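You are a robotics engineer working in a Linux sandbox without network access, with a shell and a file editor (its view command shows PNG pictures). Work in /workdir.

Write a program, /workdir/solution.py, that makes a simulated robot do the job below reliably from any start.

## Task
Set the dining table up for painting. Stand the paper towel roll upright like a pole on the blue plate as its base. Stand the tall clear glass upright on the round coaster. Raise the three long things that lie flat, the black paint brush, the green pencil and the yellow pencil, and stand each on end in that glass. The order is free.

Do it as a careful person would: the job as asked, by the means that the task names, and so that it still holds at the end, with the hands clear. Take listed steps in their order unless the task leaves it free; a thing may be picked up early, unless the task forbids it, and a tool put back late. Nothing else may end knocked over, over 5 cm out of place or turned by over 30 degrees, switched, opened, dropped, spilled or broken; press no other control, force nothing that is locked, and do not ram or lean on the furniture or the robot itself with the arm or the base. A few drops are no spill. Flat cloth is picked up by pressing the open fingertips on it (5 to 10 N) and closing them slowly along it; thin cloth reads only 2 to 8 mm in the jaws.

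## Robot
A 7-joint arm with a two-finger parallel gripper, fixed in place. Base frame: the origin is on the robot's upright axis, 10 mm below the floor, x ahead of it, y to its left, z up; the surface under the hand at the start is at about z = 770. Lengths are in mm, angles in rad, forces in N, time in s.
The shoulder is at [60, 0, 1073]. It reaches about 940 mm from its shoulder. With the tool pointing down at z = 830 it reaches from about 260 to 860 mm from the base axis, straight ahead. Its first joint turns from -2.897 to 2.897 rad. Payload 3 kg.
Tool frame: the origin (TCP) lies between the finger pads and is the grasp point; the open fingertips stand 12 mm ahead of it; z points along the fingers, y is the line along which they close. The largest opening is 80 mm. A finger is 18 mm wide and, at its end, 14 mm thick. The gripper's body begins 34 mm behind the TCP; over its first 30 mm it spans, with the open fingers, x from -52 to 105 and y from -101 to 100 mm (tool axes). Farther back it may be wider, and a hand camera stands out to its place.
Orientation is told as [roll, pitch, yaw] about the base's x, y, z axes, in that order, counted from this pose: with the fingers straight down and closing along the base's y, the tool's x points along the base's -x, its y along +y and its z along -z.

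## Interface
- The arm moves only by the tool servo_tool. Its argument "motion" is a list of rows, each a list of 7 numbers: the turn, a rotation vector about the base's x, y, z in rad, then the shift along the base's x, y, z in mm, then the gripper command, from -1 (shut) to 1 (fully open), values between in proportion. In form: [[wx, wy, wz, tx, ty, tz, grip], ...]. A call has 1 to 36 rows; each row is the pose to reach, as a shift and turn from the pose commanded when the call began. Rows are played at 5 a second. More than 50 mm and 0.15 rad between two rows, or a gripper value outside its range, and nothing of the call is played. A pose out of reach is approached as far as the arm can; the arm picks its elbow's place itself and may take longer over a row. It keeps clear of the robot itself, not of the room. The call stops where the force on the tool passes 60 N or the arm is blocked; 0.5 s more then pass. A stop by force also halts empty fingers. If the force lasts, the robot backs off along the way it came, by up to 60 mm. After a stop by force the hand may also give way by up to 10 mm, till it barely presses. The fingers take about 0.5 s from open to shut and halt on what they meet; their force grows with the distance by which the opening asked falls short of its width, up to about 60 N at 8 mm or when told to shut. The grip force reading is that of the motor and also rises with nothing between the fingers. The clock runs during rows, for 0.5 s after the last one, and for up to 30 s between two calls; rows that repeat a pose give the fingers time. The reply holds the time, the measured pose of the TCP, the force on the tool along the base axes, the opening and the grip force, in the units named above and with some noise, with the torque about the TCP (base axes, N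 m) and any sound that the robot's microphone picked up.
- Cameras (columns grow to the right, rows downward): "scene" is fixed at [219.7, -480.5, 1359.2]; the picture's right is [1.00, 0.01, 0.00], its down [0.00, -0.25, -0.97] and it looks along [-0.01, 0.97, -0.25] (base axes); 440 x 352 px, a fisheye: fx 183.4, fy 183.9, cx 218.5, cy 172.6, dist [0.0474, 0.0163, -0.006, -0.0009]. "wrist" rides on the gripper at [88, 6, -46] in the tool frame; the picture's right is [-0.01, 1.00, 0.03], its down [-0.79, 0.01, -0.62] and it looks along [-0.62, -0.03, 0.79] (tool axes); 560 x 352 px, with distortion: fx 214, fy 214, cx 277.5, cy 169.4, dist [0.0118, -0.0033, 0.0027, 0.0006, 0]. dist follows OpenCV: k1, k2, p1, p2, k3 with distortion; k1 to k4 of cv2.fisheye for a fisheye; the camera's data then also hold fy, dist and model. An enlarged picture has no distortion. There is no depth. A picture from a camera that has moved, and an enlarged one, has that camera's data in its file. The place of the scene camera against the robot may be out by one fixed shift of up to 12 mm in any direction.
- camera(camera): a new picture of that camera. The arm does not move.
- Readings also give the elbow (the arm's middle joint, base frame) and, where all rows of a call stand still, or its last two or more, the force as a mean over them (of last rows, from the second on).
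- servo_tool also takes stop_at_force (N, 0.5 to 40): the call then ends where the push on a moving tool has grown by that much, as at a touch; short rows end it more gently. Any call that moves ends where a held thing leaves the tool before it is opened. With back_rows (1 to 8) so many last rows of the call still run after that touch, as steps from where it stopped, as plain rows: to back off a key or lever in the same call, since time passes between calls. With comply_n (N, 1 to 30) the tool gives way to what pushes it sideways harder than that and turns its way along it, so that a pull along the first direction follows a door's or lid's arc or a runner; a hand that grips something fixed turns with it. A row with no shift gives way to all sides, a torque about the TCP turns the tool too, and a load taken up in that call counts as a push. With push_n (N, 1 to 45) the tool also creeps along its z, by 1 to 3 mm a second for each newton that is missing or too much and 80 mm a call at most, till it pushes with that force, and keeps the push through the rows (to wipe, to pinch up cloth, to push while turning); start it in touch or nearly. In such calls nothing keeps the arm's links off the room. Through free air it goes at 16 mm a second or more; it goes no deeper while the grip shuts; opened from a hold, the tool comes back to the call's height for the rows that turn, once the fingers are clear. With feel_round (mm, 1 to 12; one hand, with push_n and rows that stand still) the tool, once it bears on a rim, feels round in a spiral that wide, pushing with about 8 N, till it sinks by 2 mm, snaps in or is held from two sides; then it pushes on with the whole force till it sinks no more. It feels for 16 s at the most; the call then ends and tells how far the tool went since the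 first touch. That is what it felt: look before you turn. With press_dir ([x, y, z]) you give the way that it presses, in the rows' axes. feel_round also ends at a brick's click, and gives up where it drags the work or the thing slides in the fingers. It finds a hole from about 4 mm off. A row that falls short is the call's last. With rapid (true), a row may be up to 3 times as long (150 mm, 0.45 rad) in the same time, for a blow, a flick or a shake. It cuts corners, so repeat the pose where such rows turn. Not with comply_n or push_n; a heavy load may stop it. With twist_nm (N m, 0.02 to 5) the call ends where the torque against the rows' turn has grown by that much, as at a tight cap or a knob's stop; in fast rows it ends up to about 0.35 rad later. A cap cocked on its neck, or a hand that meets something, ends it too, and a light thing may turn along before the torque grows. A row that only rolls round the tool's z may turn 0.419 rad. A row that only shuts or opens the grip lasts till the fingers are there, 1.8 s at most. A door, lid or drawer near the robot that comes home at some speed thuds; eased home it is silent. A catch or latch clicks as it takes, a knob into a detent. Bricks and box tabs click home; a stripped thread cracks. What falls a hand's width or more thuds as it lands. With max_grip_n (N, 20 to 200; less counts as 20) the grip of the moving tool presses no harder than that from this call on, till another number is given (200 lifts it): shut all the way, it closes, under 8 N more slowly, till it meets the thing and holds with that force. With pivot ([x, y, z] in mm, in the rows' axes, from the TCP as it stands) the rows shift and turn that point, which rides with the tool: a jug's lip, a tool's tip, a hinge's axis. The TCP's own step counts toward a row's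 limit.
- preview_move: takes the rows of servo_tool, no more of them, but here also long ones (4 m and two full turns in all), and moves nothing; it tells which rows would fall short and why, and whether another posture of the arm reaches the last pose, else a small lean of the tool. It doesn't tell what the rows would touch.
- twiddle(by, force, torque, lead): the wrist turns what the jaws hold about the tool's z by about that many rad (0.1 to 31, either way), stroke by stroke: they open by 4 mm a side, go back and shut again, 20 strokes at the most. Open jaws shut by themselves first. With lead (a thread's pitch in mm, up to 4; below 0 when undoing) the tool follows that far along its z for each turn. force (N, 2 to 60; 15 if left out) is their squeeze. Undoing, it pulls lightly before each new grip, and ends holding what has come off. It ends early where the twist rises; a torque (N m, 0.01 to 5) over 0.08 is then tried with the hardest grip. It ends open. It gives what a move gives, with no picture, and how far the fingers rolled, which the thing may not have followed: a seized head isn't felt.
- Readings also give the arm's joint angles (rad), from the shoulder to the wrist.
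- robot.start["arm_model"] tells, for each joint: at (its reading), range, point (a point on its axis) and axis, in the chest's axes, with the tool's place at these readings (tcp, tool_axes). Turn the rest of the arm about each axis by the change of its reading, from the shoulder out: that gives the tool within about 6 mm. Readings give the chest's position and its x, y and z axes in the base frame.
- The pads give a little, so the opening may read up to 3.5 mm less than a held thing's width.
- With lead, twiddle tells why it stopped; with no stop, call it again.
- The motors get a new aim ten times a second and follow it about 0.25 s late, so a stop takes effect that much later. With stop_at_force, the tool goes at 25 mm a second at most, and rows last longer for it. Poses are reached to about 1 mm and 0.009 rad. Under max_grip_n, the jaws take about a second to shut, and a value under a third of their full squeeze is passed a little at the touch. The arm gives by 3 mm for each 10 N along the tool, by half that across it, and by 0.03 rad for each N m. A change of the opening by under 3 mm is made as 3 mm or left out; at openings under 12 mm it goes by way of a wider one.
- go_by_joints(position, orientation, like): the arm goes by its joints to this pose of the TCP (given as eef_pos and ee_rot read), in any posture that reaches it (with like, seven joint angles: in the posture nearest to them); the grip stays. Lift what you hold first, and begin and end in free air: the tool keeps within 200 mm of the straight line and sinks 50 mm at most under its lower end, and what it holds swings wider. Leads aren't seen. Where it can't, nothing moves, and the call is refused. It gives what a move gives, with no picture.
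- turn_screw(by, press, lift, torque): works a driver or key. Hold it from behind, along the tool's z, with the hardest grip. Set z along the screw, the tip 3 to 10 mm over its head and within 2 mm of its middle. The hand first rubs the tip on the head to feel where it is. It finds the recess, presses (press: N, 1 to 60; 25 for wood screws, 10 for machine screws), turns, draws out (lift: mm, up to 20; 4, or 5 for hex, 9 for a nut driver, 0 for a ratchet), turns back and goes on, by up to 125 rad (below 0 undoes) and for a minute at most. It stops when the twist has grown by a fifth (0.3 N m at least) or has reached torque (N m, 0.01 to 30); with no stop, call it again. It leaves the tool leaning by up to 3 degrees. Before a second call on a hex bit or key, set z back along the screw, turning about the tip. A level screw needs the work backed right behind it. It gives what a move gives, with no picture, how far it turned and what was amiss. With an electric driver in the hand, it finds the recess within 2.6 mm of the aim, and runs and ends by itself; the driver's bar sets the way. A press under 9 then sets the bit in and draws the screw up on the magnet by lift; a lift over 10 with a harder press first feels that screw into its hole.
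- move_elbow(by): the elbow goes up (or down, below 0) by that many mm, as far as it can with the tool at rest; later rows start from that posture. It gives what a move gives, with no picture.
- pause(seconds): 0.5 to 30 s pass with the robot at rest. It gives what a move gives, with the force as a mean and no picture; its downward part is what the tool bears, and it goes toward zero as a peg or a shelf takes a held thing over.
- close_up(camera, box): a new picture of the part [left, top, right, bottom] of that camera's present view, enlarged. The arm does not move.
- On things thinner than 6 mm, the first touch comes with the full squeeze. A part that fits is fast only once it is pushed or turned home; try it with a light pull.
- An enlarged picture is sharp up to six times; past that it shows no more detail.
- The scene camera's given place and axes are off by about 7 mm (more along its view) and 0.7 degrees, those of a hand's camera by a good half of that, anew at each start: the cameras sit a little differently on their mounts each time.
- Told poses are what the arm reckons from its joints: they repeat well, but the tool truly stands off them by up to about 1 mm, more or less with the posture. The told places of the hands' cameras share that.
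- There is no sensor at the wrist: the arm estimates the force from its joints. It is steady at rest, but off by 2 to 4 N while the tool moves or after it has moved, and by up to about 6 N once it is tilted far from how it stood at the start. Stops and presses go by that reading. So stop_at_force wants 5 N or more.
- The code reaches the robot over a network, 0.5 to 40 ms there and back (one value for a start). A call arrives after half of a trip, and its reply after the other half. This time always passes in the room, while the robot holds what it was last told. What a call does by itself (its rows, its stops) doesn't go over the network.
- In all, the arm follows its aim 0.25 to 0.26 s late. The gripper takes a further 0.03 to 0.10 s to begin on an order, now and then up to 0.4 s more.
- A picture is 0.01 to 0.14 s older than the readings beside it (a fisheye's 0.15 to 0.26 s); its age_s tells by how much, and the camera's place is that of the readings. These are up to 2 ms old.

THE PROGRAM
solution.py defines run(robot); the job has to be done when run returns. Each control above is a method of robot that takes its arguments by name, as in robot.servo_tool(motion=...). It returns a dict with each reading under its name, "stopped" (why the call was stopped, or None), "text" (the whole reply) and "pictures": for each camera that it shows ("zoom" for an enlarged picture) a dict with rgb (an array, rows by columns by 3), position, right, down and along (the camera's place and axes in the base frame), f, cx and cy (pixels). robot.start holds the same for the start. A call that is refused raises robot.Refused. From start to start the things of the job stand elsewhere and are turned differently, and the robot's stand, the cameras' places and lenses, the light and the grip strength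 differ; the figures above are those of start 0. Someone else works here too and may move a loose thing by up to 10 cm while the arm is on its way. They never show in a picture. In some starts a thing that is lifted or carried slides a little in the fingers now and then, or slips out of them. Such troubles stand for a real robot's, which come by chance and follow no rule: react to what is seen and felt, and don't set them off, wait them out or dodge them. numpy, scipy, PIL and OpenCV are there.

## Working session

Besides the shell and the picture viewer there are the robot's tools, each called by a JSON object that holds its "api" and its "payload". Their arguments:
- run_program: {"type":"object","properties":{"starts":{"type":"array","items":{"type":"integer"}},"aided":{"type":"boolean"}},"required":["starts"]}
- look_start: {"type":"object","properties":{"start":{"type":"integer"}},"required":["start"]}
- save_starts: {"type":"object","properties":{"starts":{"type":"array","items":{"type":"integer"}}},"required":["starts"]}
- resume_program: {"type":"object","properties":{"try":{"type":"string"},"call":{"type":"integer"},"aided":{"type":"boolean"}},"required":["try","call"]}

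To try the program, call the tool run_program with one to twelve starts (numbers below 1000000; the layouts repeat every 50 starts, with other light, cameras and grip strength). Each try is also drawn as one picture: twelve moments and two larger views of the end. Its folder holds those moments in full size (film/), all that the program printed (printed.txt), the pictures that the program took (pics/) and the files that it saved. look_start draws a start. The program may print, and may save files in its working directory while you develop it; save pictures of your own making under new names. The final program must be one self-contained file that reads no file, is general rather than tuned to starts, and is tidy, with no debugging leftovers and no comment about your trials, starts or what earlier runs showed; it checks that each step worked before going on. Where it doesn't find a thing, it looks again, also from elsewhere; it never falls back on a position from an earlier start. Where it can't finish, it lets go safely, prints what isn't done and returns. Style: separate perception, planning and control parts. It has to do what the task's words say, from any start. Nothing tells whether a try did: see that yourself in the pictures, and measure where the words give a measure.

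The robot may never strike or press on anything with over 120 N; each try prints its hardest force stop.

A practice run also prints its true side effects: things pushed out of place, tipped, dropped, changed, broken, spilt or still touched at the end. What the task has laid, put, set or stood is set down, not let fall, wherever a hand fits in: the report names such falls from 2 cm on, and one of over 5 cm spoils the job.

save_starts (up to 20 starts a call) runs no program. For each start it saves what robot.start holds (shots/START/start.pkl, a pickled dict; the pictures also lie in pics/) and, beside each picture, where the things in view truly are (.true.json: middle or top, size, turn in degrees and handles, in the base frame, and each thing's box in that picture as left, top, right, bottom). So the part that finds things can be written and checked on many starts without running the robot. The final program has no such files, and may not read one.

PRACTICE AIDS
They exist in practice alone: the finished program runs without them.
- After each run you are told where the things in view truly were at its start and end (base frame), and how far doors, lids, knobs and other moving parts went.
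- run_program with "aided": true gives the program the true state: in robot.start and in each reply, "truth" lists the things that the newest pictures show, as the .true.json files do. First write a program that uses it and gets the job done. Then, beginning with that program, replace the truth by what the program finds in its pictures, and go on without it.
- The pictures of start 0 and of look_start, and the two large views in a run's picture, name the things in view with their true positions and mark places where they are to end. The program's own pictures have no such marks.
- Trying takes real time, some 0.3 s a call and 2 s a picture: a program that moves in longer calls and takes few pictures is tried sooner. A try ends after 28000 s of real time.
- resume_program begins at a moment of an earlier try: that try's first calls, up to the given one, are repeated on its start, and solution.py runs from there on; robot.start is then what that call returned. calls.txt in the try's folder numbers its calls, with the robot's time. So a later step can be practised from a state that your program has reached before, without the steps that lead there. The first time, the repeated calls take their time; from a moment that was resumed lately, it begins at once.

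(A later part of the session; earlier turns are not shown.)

```bash
cd /workdir && cat src/5_job.py
```

```text
# ======================================================================================
# The job
# ======================================================================================

OVERVIEW_STEP = 0.6     # the angle between two views from near the robot outwards
# Further views of the table, as arguments of Planner.cross_view; the first three cover most.
CROSS_VIEWS = [(-0.35, 640, -np.pi / 2, 0.45), (0.0, 700, 0.0, 0.75), (0.35, 640, np.pi / 2, 0.45),
               (0.6, 780, 0.0, 0.9), (0.0, 420, np.pi, 0.45), (-0.6, 780, 0.0, 0.9),
               (-0.9, 520, 0.0, 0.6), (0.9, 520, 0.0, 0.6)]
HELD_WIDTH = {ROLL: (46, 64), GLASS: (65, 74), BRUSH: (45, 56), GREEN: (3, 10), YELLOW: (3, 10)}
TRIES, ROUNDS = 6, 3


class Scout:
    """Carries the camera about and keeps what is known of the table up to date."""

    def __init__(self, arm, eyes, planner, world):
        self.arm, self.eyes, self.planner, self.world = arm, eyes, planner, world

    # ---- taking views --------------------------------------------------------------------

    def _past_hand(self, view):
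        solids, load = hand_solids(self.arm.width), self.arm.load
        if len(load):
            solids.append((load[:, None, :3] + 1.5 * load[:, None, 3:] * CORNERS).reshape(-1, 3))
        return view.without([self.arm.pose.to_base(solid) for solid in solids])

    def wide_views(self):
        return [self._past_hand(view) for view in self.eyes.quarters()]

    def view_of(self, name, spare=35.0):
        """An enlarged view of a thing's known place, from where the camera is."""
        world = self.world
        points = world.top_of(name) + circle(RADIUS.get(name, 100.0) + spare)
        if name == GLASS:
            points = np.vstack([points, world.solid_of(GLASS, 20.0)])
        return self._past_hand(self.eyes.aimed_at(self.arm.pose, points))

    def look_at(self, name, near=(), slanted=False, unlike=()):
        """Goes where a thing's known place is seen well, and otherwise than in the views
        `unlike`, if it can be with a posture like those in `near`."""
        self.arm.travel(self.world, self.planner.viewpoints(
            self.world, name, [self.arm.joints, *near], self.arm.load, slanted,
            [view.pose.p for view in unlike]))
        return self.view_of(name)

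    def _views_from(self, moves):
        try:
            self.arm.travel(self.world, moves)
        except Trouble:
            return []
        return self.wide_views()

    def _overviews(self, direction):
        return self._views_from(self.planner.overview(self.world, direction, self.arm.joints))

    def _cross_views(self, place):
        return self._views_from(self.planner.cross_view(self.world, *place, self.arm.joints))

    # ---- the table -----------------------------------------------------------------------

    def _calibrate(self, views, table, doubt):
        result = calibrate(views, table, doubt)
        if result is None:
            raise Trouble("the table was not found")
        spots, self.eyes.correction = result
        self.world.table = spots[0, 2]
        self.world.outline = cv2.convexHull(np.float32(spots[:, :2]))
        self.world.wood = np.median(colours_at(views, spots), 0)

    def _felt_table(self):
        """The table's height by touch, or None."""
        arm, world = self.arm, self.world
        moves = self.planner.table_touches(world, arm.joints)
        for _ in range(3):
            above, touch = arm.travel(world, moves).poses
            height = arm.touch_down(touch, 18.0)
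            arm.move(above)
            if height is not None and height < 12.0:
                return world.table + height - TOUCH_LEAD
            moves = [move for move in moves if distance(move.poses[0].p, above.p) > 100]
        return None

    def _look_round(self):
        """Views from near the robot outwards, on to either side as far as the table goes."""
        start, views = bearing(self.arm.pose.p), []
        side = 1 if start > 0 else -1
        for step in (2, 1, 0, -1, -2):
            views += self._overviews(start / 2 + side * step * OVERVIEW_STEP)
        self._calibrate(views, ROUGH_TABLE, 15.0)
        for side, step in itertools.product((-side, side), (3, 4)):
            direction = start / 2 + side * step * OVERVIEW_STEP
            short = min(side * (direction - bearing(corner)) for corner in self.world.outline[:, 0])
            if short < 0.7 * OVERVIEW_STEP and abs(direction) < 2.4:
                views += self._overviews(direction)
                self._calibrate(views, ROUGH_TABLE, 15.0)
        return views

    def survey(self):
        """Finds the table, how the camera truly sits, and the things."""
        world, views = self.world, self._look_round()
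        for place in CROSS_VIEWS[:3]:
            views += self._cross_views(place)
        self._calibrate(views, ROUGH_TABLE, 15.0)
        for name in (ROLL, GLASS, PLATE, COASTER, *STICKS):
            thing = find_on_table(views, world, name)
            if thing:
                world.things[name] = thing
            if not thing or name in BASE_OF:
                attempt(self.locate, name)
        table = self._felt_table()
        if table is not None:
            self._calibrate(views, table, 0.3)

    # ---- finding things ------------------------------------------------------------------

    def _found_near(self, name, near, slanted):
        """Looks at and round a thing's supposed place; True if its exact place was found."""
        world, misses = self.world, []
        for _ in range(5):
            last = world.things[name]
            view = self.look_at(name, near, slanted, misses)
            thing = find_near([view], world, name, 110.0)
            if thing and distance(thing.xy, last.xy) < 25.0:
                if name in PENCILS:     # glare may hide a part of its paint in one view
                    views = [view, self.look_at(name, unlike=[view])]
                    thing = find_near(views, world, name, 40.0) or thing
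                world.things[name] = thing
                return True
            thing = thing or find_near(self.wide_views(), world, name, 200.0) or last
            world.things[name] = thing
            if distance(thing.xy, last.xy) < 25.0:
                misses.append(view)
            if len(misses) == 3:
                break
        return False

    def _likely_places(self, name):
        """Where a thing was last, and then where more and more views of the table show it."""
        world, views, tried = self.world, [], []
        if name in world.things:
            yield world.things[name]
        for count, place in enumerate(CROSS_VIEWS):
            views += self._cross_views(place)
            thing = views and find_on_table(views, world, name, 80.0 + 20.0 * count)
            if thing and all(distance(thing.xy, other.xy) > 25.0 for other in tried):
                tried.append(thing)
                yield thing

    def _found(self, name, near=(), slanted=False):
        for thing in self._likely_places(name):
            self.world.things[name] = thing
            try:
                if self._found_near(name, near, slanted):
                    return True
            except NoWay:
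                print(f"{name}: its supposed place can't be looked at")
            del self.world.things[name]
        return False

    def locate(self, name, near=(), slanted=False):
        if not self._found(name, near, slanted):
            raise Trouble(f"the {name} was not found")

    def confirm(self, name):
        if not still_there(self.view_of(name), self.world, name):
            raise Trouble(f"the {name} is no longer where it was")

    def confirm_base(self, name):
        """Makes sure that the base of the carried roll or glass isn't seen in another place."""
        base = BASE_OF[name]
        thing = find_near([self.view_of(base, 110.0)], self.world, base, 130.0)
        if thing and distance(thing.xy, self.world.things[base].xy) > 9.0:
            self.world.things[base] = thing
            raise Trouble(f"the {base} is no longer where it was")

    def roll_is_lifted(self, by):
        """Whether there is any sign of the roll's core that much over where it should be."""
        lifted = replace(self.world, table=self.world.table + by)
        fit, _ = search([self.view_of(ROLL)], lifted, ROLL, lifted.things[ROLL].xy, 14.0)
        return fit > 0.4 * GOOD_FIT

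    def droop_of(self, name, hold):
        """The angle by which a stick has turned in the fingers since it was held as `hold`."""
        stick = self.arm.pose.carrying(held_stick(name, hold.tilt, hold.back))
        middle, length, half = STRAIGHT_PART[name]
        box = [middle, 0, 0] + CORNERS * [length / 2 + 1, half + 4, HEIGHT[name] / 2]
        return droop(self.eyes.aimed_at(self.arm.pose, stick.to_base(box)), name, stick)

    # ---- judging the result --------------------------------------------------------------

    def stands_on_base(self, name):
        """Looks at the roll or the glass and at its base."""
        self.locate(BASE_OF[name], slanted=self.world.overlaps_base(name))
        self.locate(name)
        return self.world.is_centred(name)

    def seen_in_glass(self, names):
        """Looks into the glass from several sides for some sticks and returns those that it
        saw there.  Notes how the sticks in it stand."""
        world, views, seen = self.world, [], set()
        while GLASS in world.things and len(views) < 4 and not seen >= set(names):
            views.append(self.look_at(GLASS, slanted=True, unlike=views))
            for name in {*names, *world.standing} if len(views) > 1 else ():
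                fit, ends = search_in_glass(views[-2:], world, name)
                if fit > IN_GLASS_FIT:
                    world.standing[name] = ends
                    seen.add(name)
        return seen & set(names)

    def stands_in_glass(self, name):
        """A stick that was felt to bear on the glass's floor may be hidden by the others, so it
        counts unless it turns up on the table.  One that was lost has to be seen."""
        was_put_in = name in self.world.standing
        if was_put_in and self.seen_in_glass([name]):
            return True
        if self._found(name):
            self.world.standing.pop(name, None)
            self.world.lifted.discard(name)
            return False
        if was_put_in:
            print(f"{name}: it was felt to stand in the glass, but can't be seen there")
        elif not (name in self.world.lifted and self.seen_in_glass([name])):
            raise Trouble(f"the {name} was not found")
        return True


def attempt(step, *arguments):
    """The result of a step, or None after trouble, which is printed."""
    try:
        return step(*arguments)
    except Trouble as trouble:
        print(*arguments, trouble, sep=": ")
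        return None


class Job:
    """Moves the things, checks each step and tries again where one went wrong."""

    def __init__(self, robot):
        eyes = Eyes(robot)
        self.world = World(ROUGH_TABLE)
        self.planner = Planner(Kinematics(robot.start), eyes.mount)
        self.arm = Arm(robot, self.planner)
        self.scout = Scout(self.arm, eyes, self.planner, self.world)
        self.hold = None        # the grasp by which a thing has been lifted
        self.leeway = {ROLL: 5.0, GLASS: 8.0}       # how early each may touch its base
        self.rounds_left = ROUNDS

    # ---- gripping and letting go ---------------------------------------------------------

    def _approach(self, name, pick):
        self.arm.open_to(OPENING[name])
        self.arm.travel(self.world, [pick])
        self.scout.confirm(name)

    def _check_width(self, least, most):
        if not least < self.arm.width < most:
            raise Trouble(f"the fingers stand {self.arm.width:.0f} mm apart")

    def _release(self, name):
        """Lets go in two stages, so that the thing settles between the fingers."""
        width = self.arm.width
        for more in (6.0, 14.0):
            self.arm.open_to(min(width + more, OPENING[name]))
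        self.hold, self.arm.load = None, NO_LOAD
        if name == ROLL:
            self._leave_core()

    def _leave_core(self):
        """Draws the finger out of the roll's core; if it is wedged there, rocks it free."""
        arm, standing, rise = self.arm, self.arm.aim, 30.0
        for _ in range(TRIES):
            arm.follow(standing.raised(rise), speed=60.0)
            if not self.scout.roll_is_lifted(rise):
                return
            arm.touch_down(standing, 0.0)
            pulling = standing.raised(4.0)
            arm.follow(pulling, *self.planner.rockings(self.world, pulling, arm.joints), speed=60.0)
        raise Trouble("it hangs on the finger")

    def _withdraw(self):
        self.arm.follow(self.arm.aim.raised(STICK_HOVER), speed=60.0)
        self.arm.open_to(80.0)

    def recover(self, name):
        """Sets what is still held on the bare table and takes the hand out of the way."""
        arm = self.arm
        if self.hold and arm.holds_something():
            attempt(self._lay_aside if name in STICKS else self._carry_aside, name)
        if arm.holds_something():
            if self.hold:
                arm.touch_down(arm.aim, arm.aim.p[2] - self.world.table)
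            self._release(name)
        self.hold, arm.load = None, NO_LOAD
        self._withdraw()

    # ---- the roll and the glass ----------------------------------------------------------

    def _take_column(self, name, pick):
        self._approach(name, pick)
        met = self.arm.touch_down(pick.poses[-1], 0.0)
        if met is not None and met > 4.0:
            raise Trouble("the fingers met something on their way down")
        if name == GLASS:
            self.scout.confirm(name)
        self.arm.grip(35.0)
        self._check_width(*HELD_WIDTH[name])
        self.hold = pick

    def _note_column(self, name):
        top = self.arm.pose.to_base(held_column(name, self.hold.tilt, self.hold.side))
        self.world.things[name] = Thing(top[:2])

    def _carry_column(self, name, goals, higher=0.0):
        """Brings the held roll or glass over the first of the goals to which there is a way, and
        returns the pose in which it should bear there."""
        arm, world = self.arm, self.world
        carries = (self.planner.column_carry(world, name, goal, self.hold, arm.aim, arm.joints)
                   for goal in goals)
        carry = next(filter(None, carries), None)
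        if not carry:
            raise Trouble("there is no way to carry it")
        lifted, *way = (pose.raised(higher) for pose in carry.poses[:-1])
        try:
            arm.move(lifted, speed=50.0)
            self._check_width(*HELD_WIDTH[name])
            arm.carry(way)
            self._check_width(*HELD_WIDTH[name])
        finally:
            self._note_column(name)
        return carry.poses[-1]

    def _carry_aside(self, name):
        """Brings the roll or glass, which may hang lower than planned, over the bare table."""
        world, here = self.world, self.world.things[name].xy
        if Obstacles(world, without=[name]).column_gap(here[None], RADIUS[name]) < 3.0:
            self._carry_column(name, self.planner.free_spots(world, name, here)[:12], CLEARANCE)
        else:
            self.arm.move(self.arm.aim.raised(5.0))

    def _fetch_roll(self):
        """Brings a roll that is too far away to be gripped a little nearer."""
        arm = self.arm
        move = self.planner.roll_tipping(self.world, arm.joints)
        if not move:
            raise Trouble("it is out of the hand's reach")
        _, hook, tipped, lifted, stood = move.poses
        self._approach(ROLL, move)
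        arm.feel(hook.raised(10.0), hook)
        if arm.pose.p[2] > hook.p[2] + 7.0:
            raise Trouble("the fingertip did not get into its core")
        arm.feel(tipped, force=15.0)
        arm.grip(35.0)
        self._check_width(*HELD_WIDTH[ROLL])
        self.hold = move
        arm.move(arm.aim.raised(10.0), lifted, speed=30.0)
        self._note_column(ROLL)
        arm.touch_down(stood, 10.0)
        self._release(ROLL)
        self._withdraw()

    def move_column(self, name):
        """Takes the roll or the glass onto its base, or else to a better place."""
        world = self.world
        step = self.planner.column_step(world, name, self.arm.joints)
        if not step and name == ROLL:
            self._fetch_roll()
            return
        if not step or (name == GLASS and world.standing):
            raise Trouble("no grasp brings it onto its base")
        pick, goal = step
        self._take_column(name, pick)
        end = self._carry_column(name, [goal])
        onto_base = world.overlaps_base(name)
        if onto_base:
            self.scout.confirm_base(name)
        height = self.arm.touch_down(end, 10.0)
        self._check_width(*HELD_WIDTH[name])
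        if height is None or (onto_base and not -4.0 < height < self.leeway[name]):
            self.leeway[name] += 3.0
            raise Trouble("it does not bear where it should")
        self._release(name)
        self._withdraw()

    # ---- the long things -----------------------------------------------------------------

    def _fingers_to_table(self, pose):
        height = self.arm.touch_down(pose, 8.0)
        if height is None or height > 4.5:
            raise Trouble("the fingers did not come down on the table")
        self.arm.move(self.arm.aim.raised(0.4))

    def _take_stick(self, name, pick):
        arm, world = self.arm, self.world
        self._approach(name, pick)
        self._fingers_to_table(pick.poses[-1])
        arm.grip(50.0)
        least, most = HELD_WIDTH[name]
        limits = least if pick.back == HOLD_FROM_MIDDLE[name] else 3.0, most
        self._check_width(*limits)
        end_for_end = turn([0, 0, world.things[name].heading - pick.heading])
        held = held_stick(name, pick.tilt, pick.back).carrying(Pose(np.zeros(3), end_for_end))
        self.hold, arm.load = pick, stick_balls(name, held)
        arm.move(pick.poses[0])
        self._check_width(*limits)
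        del world.things[name]
        world.lifted.add(name)

    def _lay_stick(self, name, moves):
        move = self.arm.travel(self.world, moves)
        self.arm.touch_down(move.poses[-1], 8.0)
        self._release(name)
        middle = move.poses[-1].p + move.back * level(move.heading)
        self.world.things[name] = Thing(middle[:2], move.heading)
        self._withdraw()

    def _lay_aside(self, name):
        self.arm.follow(self.arm.aim.raised(STICK_HOVER))
        self._lay_stick(name, self.planner.ways_down(self.world, name, self.hold, self.arm.joints))

    def shift_stick(self, name, final):
        """Lays a hemmed-in stick where it can be picked up in the world `final`, or draws one
        that is out of reach nearer."""
        shift = self.planner.stick_shift(self.world, final, name, self.arm.joints)
        if shift:
            self._take_stick(name, shift[0])
            self._lay_stick(name, shift[1:])
        else:
            self._rake(name)
        self.scout.locate(name)

    def _rake(self, name):
        arm, world = self.arm, self.world
        rake = self.planner.rake(world, name, arm.joints)
        if not rake:
            raise Trouble("it is out of the hand's reach")
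        _, down, drawn = rake.poses
        self._approach(name, rake)
        self._fingers_to_table(down)
        arm.feel(arm.aim.raised(1.0), arm.aim.shifted(drawn.p - down.p + UP), force=12.0)
        last = world.things[name]
        world.things[name] = Thing(last.xy + (arm.pose.p - down.p)[:2], last.heading)
        self._withdraw()

    def make_room(self, name):
        """Moves a stick away from where the roll or the glass would hem it in."""
        def final():
            return self.world.with_placed(ROLL).with_placed(GLASS).with_upright(GREEN)

        def stays_free():
            return self.planner.stick_pick(final(), name, self.arm.joints)

        if name not in self.world.things or not stays_free():
            self.scout.locate(name)
            if not stays_free():
                self.shift_stick(name, final())

    def _glass_is_ready(self):
        """The sticks wait for the glass as long as it may still get onto the coaster."""
        world = self.world
        return GLASS in world.things and bool(world.is_centred(GLASS) or world.standing
                                              or not self.rounds_left)

    def _has_turned(self, name):
        """Whether the held stick has turned in the fingers.  Notes how it is held now."""
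        turned = float(np.clip(self.scout.droop_of(name, self.hold), -0.3, 0.3))
        if abs(turned) < 0.06:
            return False
        print(f"{name}: it has turned in the fingers by {np.degrees(turned):.0f} degrees")
        self.hold = replace(self.hold, tilt=self.hold.tilt + turned)
        self.arm.load = stick_balls(name, held_stick(name, self.hold.tilt, self.hold.back))
        return True

    def _insert(self, name):
        """Lowers the held stick into the glass and lets go once it stands on its floor."""
        arm, world = self.arm, self.world
        moves = self.planner.insertions(world, name, self.hold.tilt)
        self.scout.locate(GLASS, [move.joints for move in moves[:1]])
        if not self._glass_is_ready():
            raise Trouble("the glass is no longer on the coaster")
        moves = self.planner.insertions(world, name, self.hold.tilt, [arm.joints])
        heights = []
        for _ in range(TRIES):
            move = arm.travel(world, moves)
            if self._has_turned(name):
                moves = self.planner.insertions(world, name, self.hold.tilt, [arm.joints])
                continue
            above, _, end, away = move.poses
            height = arm.touch_down(end, 10.0)
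            self._check_width(*HELD_WIDTH[name])
            if height is None or height < -6.0:
                arm.move(above)
                break
            # A stick that has slid down in the fingers meets the floor early, but always alike.
            if height < (30.0 if np.isclose(heights, height, atol=0.8).any() else 17.0):
                arm.move(arm.aim.raised(0.5))
                self._release(name)
                world.standing = world.with_upright(name).standing
                arm.move(arm.aim.shifted(away.p - end.p), speed=60.0)
                self._withdraw()
                return
            arm.move(above)
            heights.append(height)
            moves = [other for other in moves if other is not move]
        raise Trouble("it did not come down on the glass's floor")

    def move_stick(self, name):
        """Takes a stick into the glass, or else to a better place."""
        pick = self.planner.stick_pick(self.world, name, self.arm.joints)
        if pick:
            self._take_stick(name, pick)
            self._insert(name)
        else:
            self.shift_stick(name, self.world)

    # ---- the whole -----------------------------------------------------------------------

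    def _carefully(self, step, name):
        """Runs a step that touches things; True if it went through."""
        try:
            step(name)
        except Trouble as trouble:
            print(f"{name}: {trouble}")
            attempt(self.recover, name)
            return False
        return True

    def achieve(self, name):
        """Moves a thing till it is seen to stand where it should or isn't found."""
        stands, move = ((self.scout.stands_in_glass, self.move_stick) if name in STICKS
                        else (self.scout.stands_on_base, self.move_column))
        for tries in range(TRIES + 1):
            if name in STICKS and not self._glass_is_ready():
                return
            done = attempt(stands, name)
            if done or done is None or tries == TRIES:
                return
            self._carefully(move, name)

    def undone(self):
        """What does not stand where it should, after a new look at everything."""
        scout, put_in = self.scout, list(self.world.standing)
        done = {name for name in BASE_OF if attempt(scout.stands_on_base, name)}
        done |= attempt(scout.seen_in_glass, put_in) or set()
        done |= {name for name in put_in
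                 if name not in done and attempt(scout.stands_in_glass, name)}
        return [name for name in (ROLL, GLASS, *STICKS) if name not in done]

    def work(self):
        """Does the job and returns the things that it could not bring to their places."""
        todo = [ROLL, GLASS, *STICKS]
        attempt(self.scout.survey)
        if self.world.outline is None:
            return todo
        if set(RADIUS) <= set(self.world.things):
            for name in STICKS:
                any(self._carefully(self.make_room, name) for _ in range(TRIES))
        while todo and self.rounds_left:
            self.rounds_left -= 1
            for name in todo:
                self.achieve(name)
            todo = self.undone()
        return todo


def run(robot):
    undone = Job(robot).work()
    print("Not in place: " + ", ".join(undone) if undone else "The table is set up for painting.")
```

{"api": "run_program", "payload": {"starts": [518,519,520,521,522,523,524,525,526,527,528,529]}}

```text
start 518: the program ran to its end; ended at 321 s after 210 calls; force stops 0; side effects: none; picture: runs/044_start518/film.png
truly, at the start (base frame, mm): paper towel roll middle [850.0, 24.0, 903.0], turned 17.0 degrees; waffle plate middle [665.0, -232.0, 776.0], turned -26.0 degrees; water glass middle [733.0, 239.0, 834.0], turned 117.0 degrees; coaster middle [637.0, 43.0, 767.0], turned -87.0 degrees; paint brush middle [485.0, 30.0, 772.0], turned -90.0 degrees; pencil middle [690.0, 418.0, 768.0], turned -75.0 degrees; pencil middle [461.0, 363.0, 768.0], turned -79.0 degrees
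truly, at the end (base frame, mm): paper towel roll middle [665.0, -232.0, 916.0], turned 2.0 degrees; waffle plate middle [665.0, -232.0, 776.0], turned -26.0 degrees; water glass middle [638.0, 42.0, 841.0], turned 117.0 degrees; coaster middle [637.0, 43.0, 767.0], turned -87.0 degrees; paint brush middle [633.0, 37.0, 890.0], turned 61.0 degrees; pencil middle [626.0, 64.0, 866.0], turned 119.0 degrees; pencil middle [661.0, 39.0, 865.0], turned 166.0 degrees
The table is set up for painting.

start 519: the program ran to its end; ended at 317 s after 200 calls; force stops 0; side effects: none; picture: runs/044_start519/film.png
truly, at the start (base frame, mm): paper towel roll middle [876.0, -41.0, 895.0], turned 1.0 degrees; waffle plate middle [817.0, -320.0, 768.0], turned -19.0 degrees; water glass middle [799.0, 130.0, 825.0], turned 173.0 degrees; coaster middle [649.0, 14.0, 759.0], turned 50.0 degrees; paint brush middle [463.0, -317.0, 763.0], turned 94.0 degrees; pencil middle [689.0, 250.0, 759.0], turned 165.0 degrees; pencil middle [599.0, 188.0, 759.0], turned 179.0 degrees
truly, at the end (base frame, mm): paper towel roll middle [818.0, -319.0, 909.0], turned 0.0 degrees; waffle plate middle [818.0, -319.0, 768.0], turned -19.0 degrees; water glass middle [649.0, 14.0, 832.0], turned 173.0 degrees; coaster middle [649.0, 14.0, 759.0], turned 50.0 degrees; paint brush middle [647.0, 6.0, 881.0], turned 92.0 degrees; pencil middle [649.0, 37.0, 857.0], turned 90.0 degrees; pencil middle [630.0, 29.0, 857.0], turned -51.0 degrees
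The table is set up for painting.

start 520: the program ran to its end; ended at 333 s after 203 calls; force stops 0; side effects: none; picture: runs/044_start520/film.png
truly, at the start (base frame, mm): paper towel roll middle [894.0, -159.0, 905.0], turned 13.0 degrees; waffle plate middle [549.0, -254.0, 778.0], turned 95.0 degrees; water glass middle [789.0, 330.0, 836.0], turned -62.0 degrees; coaster middle [690.0, -3.0, 769.0], turned -97.0 degrees; paint brush middle [438.0, 0.0, 774.0], turned -81.0 degrees; pencil middle [602.0, 270.0, 770.0], turned -67.0 degrees; pencil middle [536.0, 227.0, 770.0], turned -95.0 degrees
truly, at the end (base frame, mm): paper towel roll middle [548.0, -254.0, 919.0], turned -46.0 degrees; waffle plate middle [548.0, -254.0, 778.0], turned 95.0 degrees; water glass middle [691.0, -2.0, 843.0], turned -107.0 degrees; coaster middle [690.0, -3.0, 769.0], turned -97.0 degrees; paint brush middle [689.0, -5.0, 892.0], turned 14.0 degrees; pencil middle [684.0, 21.0, 867.0], turned 123.0 degrees; pencil middle [690.0, -21.0, 864.0], turned 20.0 degrees
The table is set up for painting.

start 521: the program ran to its end; ended at 398 s after 265 calls; force stops 0; side effects: none; picture: runs/044_start521/film.png
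truly, at the start (base frame, mm): paper towel roll middle [884.0, -19.0, 892.0], turned -98.0 degrees; waffle plate middle [785.0, -289.0, 765.0], turned -48.0 degrees; water glass middle [712.0, 239.0, 822.0], turned -79.0 degrees; coaster middle [659.0, 78.0, 756.0], turned 77.0 degrees; paint brush middle [439.0, -146.0, 760.0], turned 119.0 degrees; pencil middle [479.0, 306.0, 756.0], turned -79.0 degrees; pencil middle [450.0, 126.0, 756.0], turned -85.0 degrees
truly, at the end (base frame, mm): paper towel roll middle [785.0, -290.0, 906.0], turned -98.0 degrees; waffle plate middle [786.0, -290.0, 765.0], turned -48.0 degrees; water glass middle [659.0, 78.0, 829.0], turned -79.0 degrees; coaster middle [659.0, 78.0, 756.0], turned 77.0 degrees; paint brush middle [656.0, 71.0, 878.0], turned 75.0 degrees; pencil middle [653.0, 101.0, 854.0], turned -88.0 degrees
green pencil: it was felt to stand in the glass, but can't be seen there
The table is set up for painting.

start 522: the program ran to its end; ended at 326 s after 198 calls; force stops 0; side effects: none; picture: runs/044_start522/film.png
truly, at the start (base frame, mm): paper towel roll middle [860.0, 296.0, 892.0], turned 21.0 degrees; waffle plate middle [620.0, -186.0, 765.0], turned -74.0 degrees; water glass middle [669.0, 338.0, 823.0], turned -3.0 degrees; coaster middle [632.0, 123.0, 756.0], turned -123.0 degrees; paint brush middle [459.0, -218.0, 761.0], turned -103.0 degrees; pencil middle [723.0, 483.0, 757.0], turned 141.0 degrees; pencil middle [471.0, 211.0, 757.0], turned -81.0 degrees
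truly, at the end (base frame, mm): paper towel roll middle [618.0, -189.0, 907.0], turned -57.0 degrees; waffle plate middle [618.0, -189.0, 765.0], turned -74.0 degrees; water glass middle [633.0, 122.0, 830.0], turned -3.0 degrees; coaster middle [632.0, 123.0, 756.0], turned -123.0 degrees; paint brush middle [630.0, 112.0, 878.0], turned -106.0 degrees; pencil middle [620.0, 141.0, 855.0], turned -68.0 degrees; pencil middle [646.0, 125.0, 850.0], turned 133.0 degrees
The table is set up for painting.

start 523: the program ran to its end; ended at 417 s after 256 calls; force stops 0; side effects: none; picture: runs/044_start523/film.png
truly, at the start (base frame, mm): paper towel roll middle [852.0, -128.0, 908.0], turned -108.0 degrees; waffle plate middle [783.0, -402.0, 781.0], turned -86.0 degrees; water glass middle [870.0, 53.0, 839.0], turned 122.0 degrees; coaster middle [671.0, 11.0, 772.0], turned -118.0 degrees; paint brush middle [338.0, -171.0, 777.0], turned -124.0 degrees; pencil middle [683.0, 275.0, 773.0], turned 161.0 degrees; pencil middle [469.0, 218.0, 773.0], turned -137.0 degrees
truly, at the end (base frame, mm): paper towel roll middle [783.0, -401.0, 923.0], turned -73.0 degrees; waffle plate middle [783.0, -402.0, 781.0], turned -86.0 degrees; water glass middle [671.0, 10.0, 846.0], turned 77.0 degrees; coaster middle [671.0, 11.0, 772.0], turned -118.0 degrees; paint brush middle [671.0, 4.0, 895.0], turned 90.0 degrees; pencil middle [681.0, -13.0, 870.0], turned -84.0 degrees
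towel roll: it does not bear where it should
towel roll: it does not bear where it should
brush: it has turned in the fingers by 6 degrees
The table is set up for painting.

start 524: the program ran to its end; ended at 337 s after 216 calls; force stops 0; side effects: none; picture: runs/044_start524/film.png
truly, at the start (base frame, mm): paper towel roll middle [919.0, -84.0, 897.0], turned 78.0 degrees; waffle plate middle [704.0, -364.0, 770.0], turned -84.0 degrees; water glass middle [894.0, 221.0, 828.0], turned 174.0 degrees; coaster middle [693.0, 113.0, 761.0], turned -26.0 degrees; paint brush middle [372.0, -217.0, 766.0], turned -104.0 degrees; pencil middle [675.0, 293.0, 762.0], turned 107.0 degrees; pencil middle [546.0, 122.0, 762.0], turned -107.0 degrees
truly, at the end (base frame, mm): paper towel roll middle [704.0, -365.0, 911.0], turned 74.0 degrees; waffle plate middle [704.0, -364.0, 770.0], turned -83.0 degrees; water glass middle [694.0, 113.0, 835.0], turned 100.0 degrees; coaster middle [693.0, 113.0, 761.0], turned -26.0 degrees; paint brush middle [689.0, 108.0, 884.0], turned 29.0 degrees; pencil middle [689.0, 137.0, 860.0], turned 100.0 degrees; pencil middle [714.0, 126.0, 860.0], turned 38.0 degrees
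towel roll: the towel roll is no longer where it was
green pencil: it has turned in the fingers by 4 degrees
green pencil: it has turned in the fingers by -4 degrees
The table is set up for painting.

start 525: the program ran to its end; ended at 385 s after 231 calls; force stops 0; side effects: none; picture: runs/044_start525/film.png
truly, at the start (base frame, mm): paper towel roll middle [797.0, 28.0, 894.0], turned 39.0 degrees; waffle plate middle [659.0, -256.0, 767.0], turned -144.0 degrees; water glass middle [869.0, 188.0, 824.0], turned 108.0 degrees; coaster middle [525.0, 44.0, 758.0], turned 44.0 degrees; paint brush middle [340.0, -132.0, 763.0], turned -92.0 degrees; pencil middle [708.0, 381.0, 758.0], turned -40.0 degrees; pencil middle [494.0, 185.0, 758.0], turned -168.0 degrees
truly, at the end (base frame, mm): paper towel roll middle [659.0, -256.0, 906.0], turned 37.0 degrees; waffle plate middle [659.0, -256.0, 767.0], turned -144.0 degrees; water glass middle [526.0, 42.0, 831.0], turned 48.0 degrees; coaster middle [525.0, 44.0, 758.0], turned 44.0 degrees; paint brush middle [533.0, 47.0, 880.0], turned -141.0 degrees; pencil middle [505.0, 52.0, 856.0], turned -21.0 degrees; pencil middle [524.0, 34.0, 851.0], turned 108.0 degrees
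towel roll: it hangs on the finger
The table is set up for painting.

start 526: the program ran to its end; ended at 461 s after 278 calls; force stops 0; side effects: none; picture: runs/044_start526/film.png
truly, at the start (base frame, mm): paper towel roll middle [785.0, 184.0, 908.0], turned -66.0 degrees; waffle plate middle [668.0, -161.0, 781.0], turned 6.0 degrees; water glass middle [724.0, 550.0, 839.0], turned 8.0 degrees; coaster middle [418.0, 223.0, 772.0], turned 55.0 degrees; paint brush middle [422.0, 65.0, 777.0], turned 144.0 degrees; pencil middle [619.0, 466.0, 772.0], turned -80.0 degrees; pencil middle [465.0, 426.0, 772.0], turned 104.0 degrees
truly, at the end (base frame, mm): paper towel roll middle [668.0, -162.0, 920.0], turned -83.0 degrees; waffle plate middle [668.0, -162.0, 781.0], turned 6.0 degrees; water glass middle [418.0, 222.0, 845.0], turned -81.0 degrees; coaster middle [418.0, 223.0, 772.0], turned 55.0 degrees; paint brush middle [418.0, 221.0, 894.0], turned 151.0 degrees; pencil middle [395.0, 226.0, 870.0], turned -176.0 degrees; pencil middle [438.0, 209.0, 870.0], turned -30.0 degrees
green pencil: it was felt to stand in the glass, but can't be seen there
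The table is set up for painting.

start 527: the program ran to its end; ended at 436 s after 280 calls; force stops 0; side effects: none; picture: runs/044_start527/film.png
truly, at the start (base frame, mm): paper towel roll middle [717.0, 520.0, 899.0], turned -10.0 degrees; waffle plate middle [571.0, 342.0, 772.0], turned 19.0 degrees; water glass middle [181.0, 856.0, 830.0], turned -20.0 degrees; coaster middle [577.0, 653.0, 763.0], turned -138.0 degrees; paint brush middle [360.0, 284.0, 768.0], turned -48.0 degrees; pencil middle [245.0, 663.0, 764.0], turned 0.0 degrees; pencil middle [125.0, 543.0, 764.0], turned -142.0 degrees
truly, at the end (base frame, mm): paper towel roll middle [571.0, 341.0, 914.0], turned -56.0 degrees; waffle plate middle [572.0, 342.0, 772.0], turned 19.0 degrees; water glass middle [577.0, 652.0, 837.0], turned -35.0 degrees; coaster middle [577.0, 653.0, 763.0], turned -138.0 degrees; paint brush middle [574.0, 644.0, 886.0], turned 43.0 degrees; pencil middle [596.0, 667.0, 861.0], turned -148.0 degrees; pencil middle [569.0, 674.0, 861.0], turned 102.0 degrees
yellow pencil: the yellow pencil is no longer where it was
green pencil: it was felt to stand in the glass, but can't be seen there
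The table is set up for painting.

start 528: the program ran to its end; ended at 320 s after 202 calls; force stops 0; side effects: none; picture: runs/044_start528/film.png
truly, at the start (base frame, mm): paper towel roll middle [854.0, 166.0, 900.0], turned -34.0 degrees; waffle plate middle [723.0, -121.0, 773.0], turned 161.0 degrees; water glass middle [534.0, 371.0, 830.0], turned 94.0 degrees; coaster middle [562.0, 165.0, 764.0], turned -77.0 degrees; paint brush middle [491.0, -192.0, 769.0], turned 93.0 degrees; pencil middle [653.0, 472.0, 764.0], turned -150.0 degrees; pencil middle [367.0, 336.0, 764.0], turned 59.0 degrees
truly, at the end (base frame, mm): paper towel roll middle [723.0, -122.0, 914.0], turned -30.0 degrees; waffle plate middle [723.0, -121.0, 773.0], turned 161.0 degrees; water glass middle [562.0, 165.0, 837.0], turned 94.0 degrees; coaster middle [562.0, 165.0, 764.0], turned -77.0 degrees; paint brush middle [568.0, 160.0, 886.0], turned 150.0 degrees; pencil middle [542.0, 177.0, 862.0], turned 153.0 degrees; pencil middle [539.0, 156.0, 862.0], turned -157.0 degrees
The table is set up for painting.

start 529: the program ran to its end; ended at 423 s after 268 calls; force stops 0; side effects: none; picture: runs/044_start529/film.png
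truly, at the start (base frame, mm): paper towel roll middle [774.0, -511.0, 904.0], turned -25.0 degrees; waffle plate middle [410.0, -698.0, 777.0], turned 17.0 degrees; water glass middle [594.0, -305.0, 835.0], turned -10.0 degrees; coaster middle [459.0, -385.0, 768.0], turned -153.0 degrees; paint brush middle [192.0, -323.0, 773.0], turned 40.0 degrees; pencil middle [790.0, -216.0, 769.0], turned 71.0 degrees; pencil middle [573.0, -77.0, 769.0], turned -122.0 degrees
truly, at the end (base frame, mm): paper towel roll middle [410.0, -698.0, 919.0], turned -25.0 degrees; waffle plate middle [410.0, -698.0, 777.0], turned 17.0 degrees; water glass middle [459.0, -385.0, 842.0], turned -10.0 degrees; coaster middle [459.0, -385.0, 768.0], turned -153.0 degrees; paint brush middle [462.0, -381.0, 891.0], turned 45.0 degrees; pencil middle [459.0, -363.0, 866.0], turned 136.0 degrees; pencil middle [483.0, -384.0, 867.0], turned 170.0 degrees
green pencil: it has turned in the fingers by 7 degrees
brush: the arm was stopped: None
The table is set up for painting.
```

```bash
cd /workdir && export OMP_NUM_THREADS=1 OPENBLAS_NUM_THREADS=1 && python dev/ends.py 044; grep -h "droop" runs/044_*/dbg.txt | cut -c1-150 | head -60; cat dev/d.sh; cat dev/ends.py
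```

```text
115 droop green pencil<droop_of 0.01
145 droop yellow pencil<droop_of 0.01
173 droop brush<droop_of -0.01
112 droop green pencil<droop_of 0.00
143 droop yellow pencil<droop_of -0.02
171 droop brush<droop_of 0.03
116 droop green pencil<droop_of -0.01
146 droop yellow pencil<droop_of -0.00
173 droop brush<droop_of 0.01
122 droop green pencil<droop_of -0.01
154 droop yellow pencil<droop_of -0.00
185 droop brush<droop_of 0.01
112 droop green pencil<droop_of -0.02
141 droop yellow pencil<droop_of 0.01
171 droop brush<droop_of 0.06
169 droop green pencil<droop_of 0.00
200 droop yellow pencil<droop_of -0.00
227 droop brush<droop_of 0.11
230 droop brush<droop_of 0.00
127 droop green pencil<droop_of 0.08
129 droop green pencil<droop_of -0.08
131 droop green pencil<droop_of 0.04
163 droop yellow pencil<droop_of -0.01
190 droop brush<droop_of 0.01
142 droop green pencil<droop_of -0.02
174 droop yellow pencil<droop_of 0.01
203 droop brush<droop_of -0.00
139 droop green pencil<droop_of -0.01
167 droop yellow pencil<droop_of -0.02
195 droop brush<droop_of 0.02
124 droop green pencil<droop_of 0.01
165 droop yellow pencil<droop_of -0.02
197 droop brush<droop_of 0.00
111 droop green pencil<droop_of -0.00
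141 droop yellow pencil<droop_of 0.02
174 droop brush<droop_of 0.02
149 droop green pencil<droop_of 0.12
151 droop green pencil<droop_of 0.00
183 droop yellow pencil<droop_of -0.02
238 droop brush<droop_of 0.05
#!/bin/bash
# d.sh RUN from to [exclude-regex]
awk -v a=$2 -v b=$3 '$1>=a && $1<=b' /workdir/runs/$1/dbg.txt | grep -v "travel.*look_at\|travel.*_views_from\|^[0-9]* calib\|confirm True\|_take_column None\|${4:-XXXX}" | sed 's/search //; s/towel //g; s/<find_near//; s/<find_on_table/:T/; s/ h0)/)/; s/ f0.0//; s/<_carefully.*//; s/<<dictcomp>//; s/search_in_glass/IN/; s/ pencil//g; s/<seen_in_glass//; s/, /,/g' | tr '\n' ';'; echo
exec(open('/workdir/dev/uv.py').read())
ims=[]
for d in sorted(glob.glob('runs/%s_*'%sys.argv[1])):
    L=load(d); z=zooms(L,'seen_in_glass')[-2:]+zooms(L,'look_at:pla')[-1:]
    ims+=[(view_at(L,i).bgr,'%s:%d'%(d.split('start')[1],i)) for i in z]
for a in sys.argv[2:]:
    d,i=a.split(':'); ims.append((view_at(load('runs/'+d),int(i)).bgr,a))
sheet(ims,6,'/tmp/s.png',(256,160))
```

View /tmp/s.png

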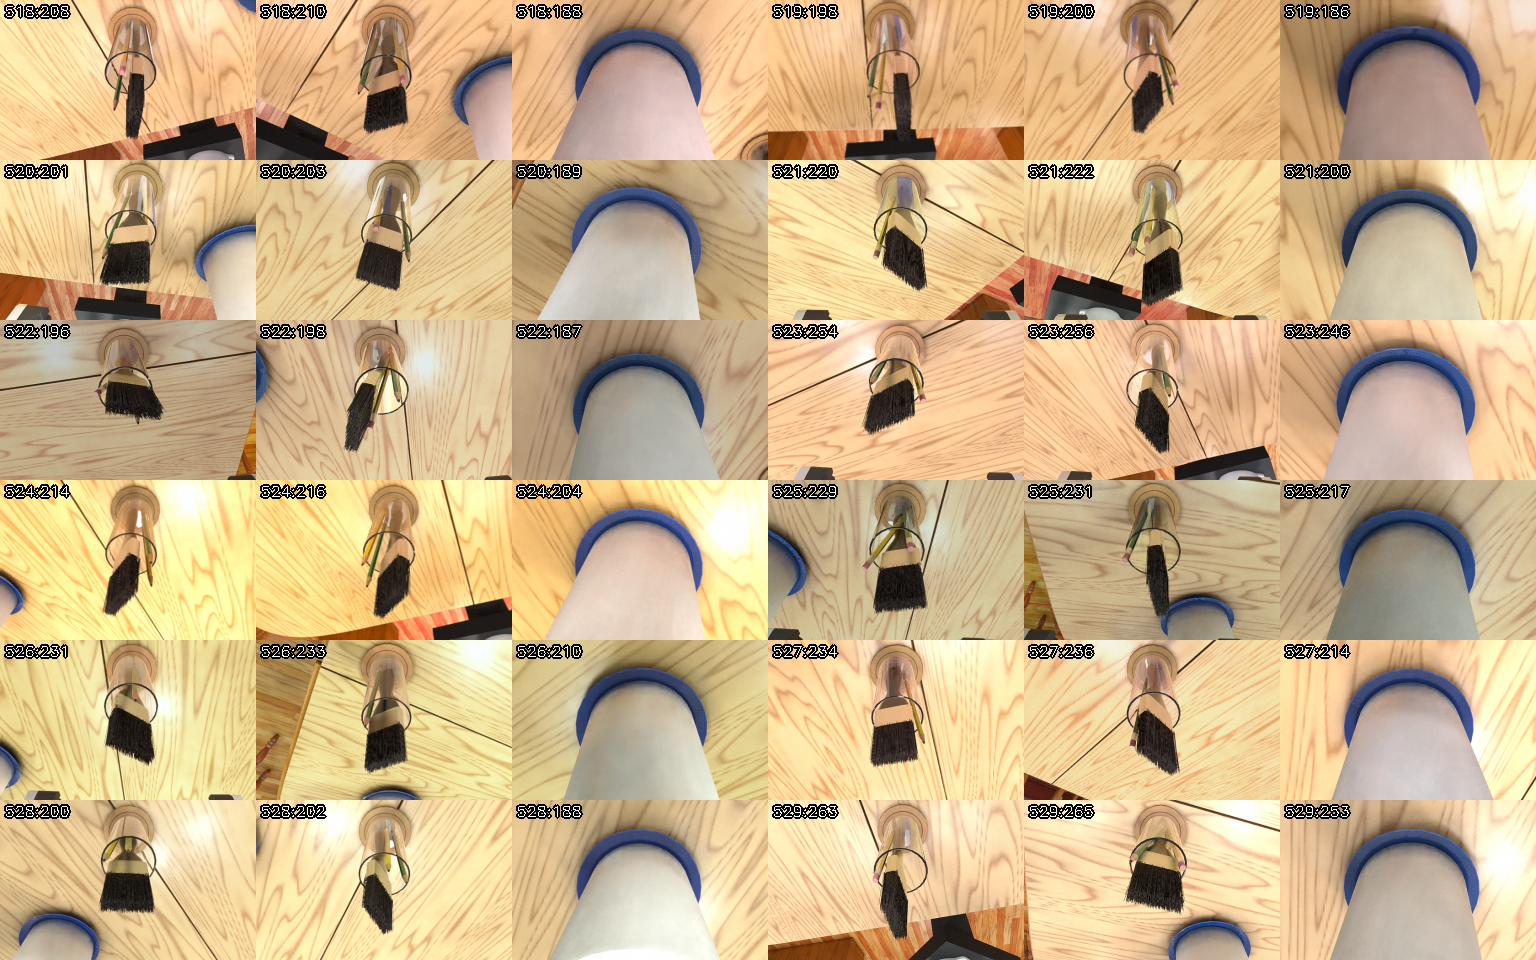

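```bash
cd /workdir && export OMP_NUM_THREADS=1 OPENBLAS_NUM_THREADS=1 && cat src/4_control.py; dev/d.sh 044_start525 55 110; echo; dev/d.sh 044_start529 195 240
```

```text
# ======================================================================================
# Control
# ======================================================================================

TOUCH_LEAD = 0.6        # a touch is felt this far before the fingertips' told place


def floats(values):
    return [float(value) for value in values]


class Arm:
    """Moves the hand and the fingers and keeps the last readings."""

    def __init__(self, robot, planner):
        self.robot = robot
        self.planner = planner
        self.reading = robot.start
        self.aim = self.pose            # the commanded pose, from which rows count
        self.opening = self.width       # the commanded opening
        self.load = NO_LOAD             # balls that fill out a held stick

    @property
    def pose(self):
        return tool_pose(self.reading)

    @property
    def joints(self):
        return np.array(self.reading["joint angles"], float)

    @property
    def width(self):
        return float(self.reading["gripper_width"])

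    def _play(self, poses, **options):
        """Plays one row for each pose; True if none of them was cut short."""
        grip = float(np.clip(self.opening / 40 - 1, -1, 1))
        for first in range(0, len(poses), 36):
            part = poses[first:first + 36]
            rows = [floats([*turn_between(self.aim.R, pose.R), *(pose.p - self.aim.p), grip])
                    for pose in part]
            try:
                self.reading = self.robot.servo_tool(motion=rows, **options)
            except self.robot.Refused as refusal:
                raise Trouble(f"a move was refused: {refusal}") from refusal
            if not self._arrived(part[-1]):
                return False
        return True

    def _arrived(self, goal):
        """Whether a call has ended at its goal, but for what the arm gives under load."""
        pose, load = self.pose, np.linalg.norm(self.reading["contact_force"])
        askew = np.linalg.norm(turn_between(pose.R, goal.R))
        arrived = (not self.reading["stopped"] and askew < 0.04 + load / 200
                   and np.linalg.norm(pose.p - goal.p) < 4.0 + 0.7 * load)
        self.aim = goal if arrived else Pose(pose.p, goal.R if askew < 0.015 else pose.R)
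        return arrived

    def follow(self, *poses, speed=150.0):
        """Straight legs through the poses, at `speed` mm/s; True if the last was reached."""
        return self._play(steps_along([self.aim, *poses], speed / 5, speed / 1500))

    def move(self, *poses, speed=80.0):
        """Straight legs that must not be cut short."""
        if not self.follow(*poses, speed=speed):
            raise Trouble(f"the arm was stopped: {self.reading['stopped']}")

    def feel(self, *poses, force=5.0):
        """Goes slowly through the poses, most slowly to the last; True if it met something."""
        *first, last = self.aim, *poses
        steps = steps_along(first, 5.0, 0.05) + steps_along([first[-1], last], 2.0, 0.05)
        return not self._play(steps, stop_at_force=force)

    def touch_down(self, goal, spare):
        """Goes to `goal` and up to `spare` below it till it bears on something.  Returns how
        high over `goal` it did, or None.  An early stop has to come twice to count."""
        stopped_at = None
        for _ in range(5):
            close = goal.raised(min(15.0, self.aim.p[2] - goal.p[2]))
            if not self.feel(close, goal.raised(-spare)):
                return None
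            height = self.pose.p[2] - goal.p[2]
            if height < 2.5 or (stopped_at is not None and stopped_at - height < 2.0):
                break
            stopped_at = height
            self.follow(self.aim.raised(3))
        return float(height)

    def carry(self, poses):
        """Takes a held thing slowly through the poses.  Where that meets resistance, it feels
        whether the thing has slid down and bears on something."""
        for _ in range(8):
            if self._play(steps_along([self.aim, *poses], 30.0, 0.12), stop_at_force=6.0):
                return
            here = self.aim
            self.move(here.raised(6.0))
            if self.width < 2.5 or self.feel(here.raised(-4.0)):
                break
            passed = np.argmin([distance(pose.p, here.p) for pose in poses])
            poses = poses[passed + 1:] or poses[-1:]
        raise Trouble("it slid in the fingers or met something")

    def open_to(self, opening):
        if opening != self.opening:
            self.opening = opening
            self._play([self.aim] * 2)

    def grip(self, force):
        self.opening = 0.0
        self._play([self.aim] * 3, max_grip_n=force)

    def holds_something(self):
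        """Whether the shut fingers, once they have come to rest, stand apart."""
        self.reading = self.robot.pause(seconds=1.0)
        return self.opening == 0.0 and self.width > 2.5

    def travel(self, world, moves):
        """Goes through free air to the beginning of the first move to which there is a way,
        and returns that move."""
        balls = np.vstack([hand_balls(self.width), self.load])
        for move in moves[:6]:
            way = self.planner.way(self.joints, move.joints, Obstacles(world), balls)
            if way:
                if not all(map(self._swing_to, way)):
                    raise Trouble(f"the arm was stopped: {self.reading['stopped']}")
                return move
        raise NoWay("the arm has no free way")

    def _swing_to(self, joints):
        """One move in joint space; True if it arrived."""
        kin = self.planner.kin
        goal = kin.pose(joints)
        angles = Rotation.from_matrix(goal.R @ TOOL_AT_ZERO).as_euler("xyz")
        try:
            self.reading = self.robot.go_by_joints(
                position=floats(goal.p), orientation=floats(angles), like=floats(joints))
        except self.robot.Refused:
            return self.follow(*map(kin.pose, np.linspace(self.joints, joints, 12)[1:]))
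        return self._arrived(goal)


55 travel <_felt_table Move(c-2.4 h0 t0.00);56 touch <_felt_table 0.70;61 plate 0.92 (659.2 -256.0);64 roll 0.90 (797.2 28.0);66 travel <_approach Move(c1.1 h255 t0.15);67 roll 0.78 (797.4 28.2);69 grip <_take_column 53.60;71 carried <_carry_column None;72 plate 0.92 (659.6 -255.5);73 touch <move_column -0.62;77 roll<roll_is_lifted 0.28 (672.2 -254.2);78 touch <_leave_core None;81 roll<roll_is_lifted 0.32 (672.2 -254.2);82 touch <_leave_core None;85 roll<roll_is_lifted 0.31 (672.2 -254.2);86 touch <_leave_core None;89 roll<roll_is_lifted 0.28 (672.2 -254.4);90 touch <_leave_core None;93 roll<roll_is_lifted 0.29 (672.2 -253.9);94 touch <_leave_core None;97 roll<roll_is_lifted 0.28 (672.2 -254.4);98 touch <_leave_core None;99 PRINT roll: it hangs on the finger;105 plate 0.92 (659.5 -255.7);107 roll 0.86 (658.1 -255.3);109 coaster 0.89 (525.4 44.8);

195 IN yellow 0.86 [[15,0,9],[34,5,180]];195 IN green 0.60 [[8,13,9],[25,23,180]];197 brush 0.89 (234.8 -449.8 h291);200 travel <_approach Move(c2.9 h291 t0.30);202 touch <_fingers_to_table 0.55;204 grip <_take_stick 49.50;209 PRINT brush: the arm was stopped: None;214 travel <_lay_stick Move(c0.8 h151 t0.30);217 touch <_lay_stick 20.55;225 brush 0.86 (538.9 -256.9 h152);227 travel <_approach Move(c1.6 h152 t0.50);229 touch <_fingers_to_table 0.52;231 grip <_take_stick 49.50;235 glass 0.89 (459.1 -384.1);237 travel <_insert Move(c1.2 h225 t0.50);238 droop brush<droop_of 0.05;240 touch <_insert 1.16;
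```

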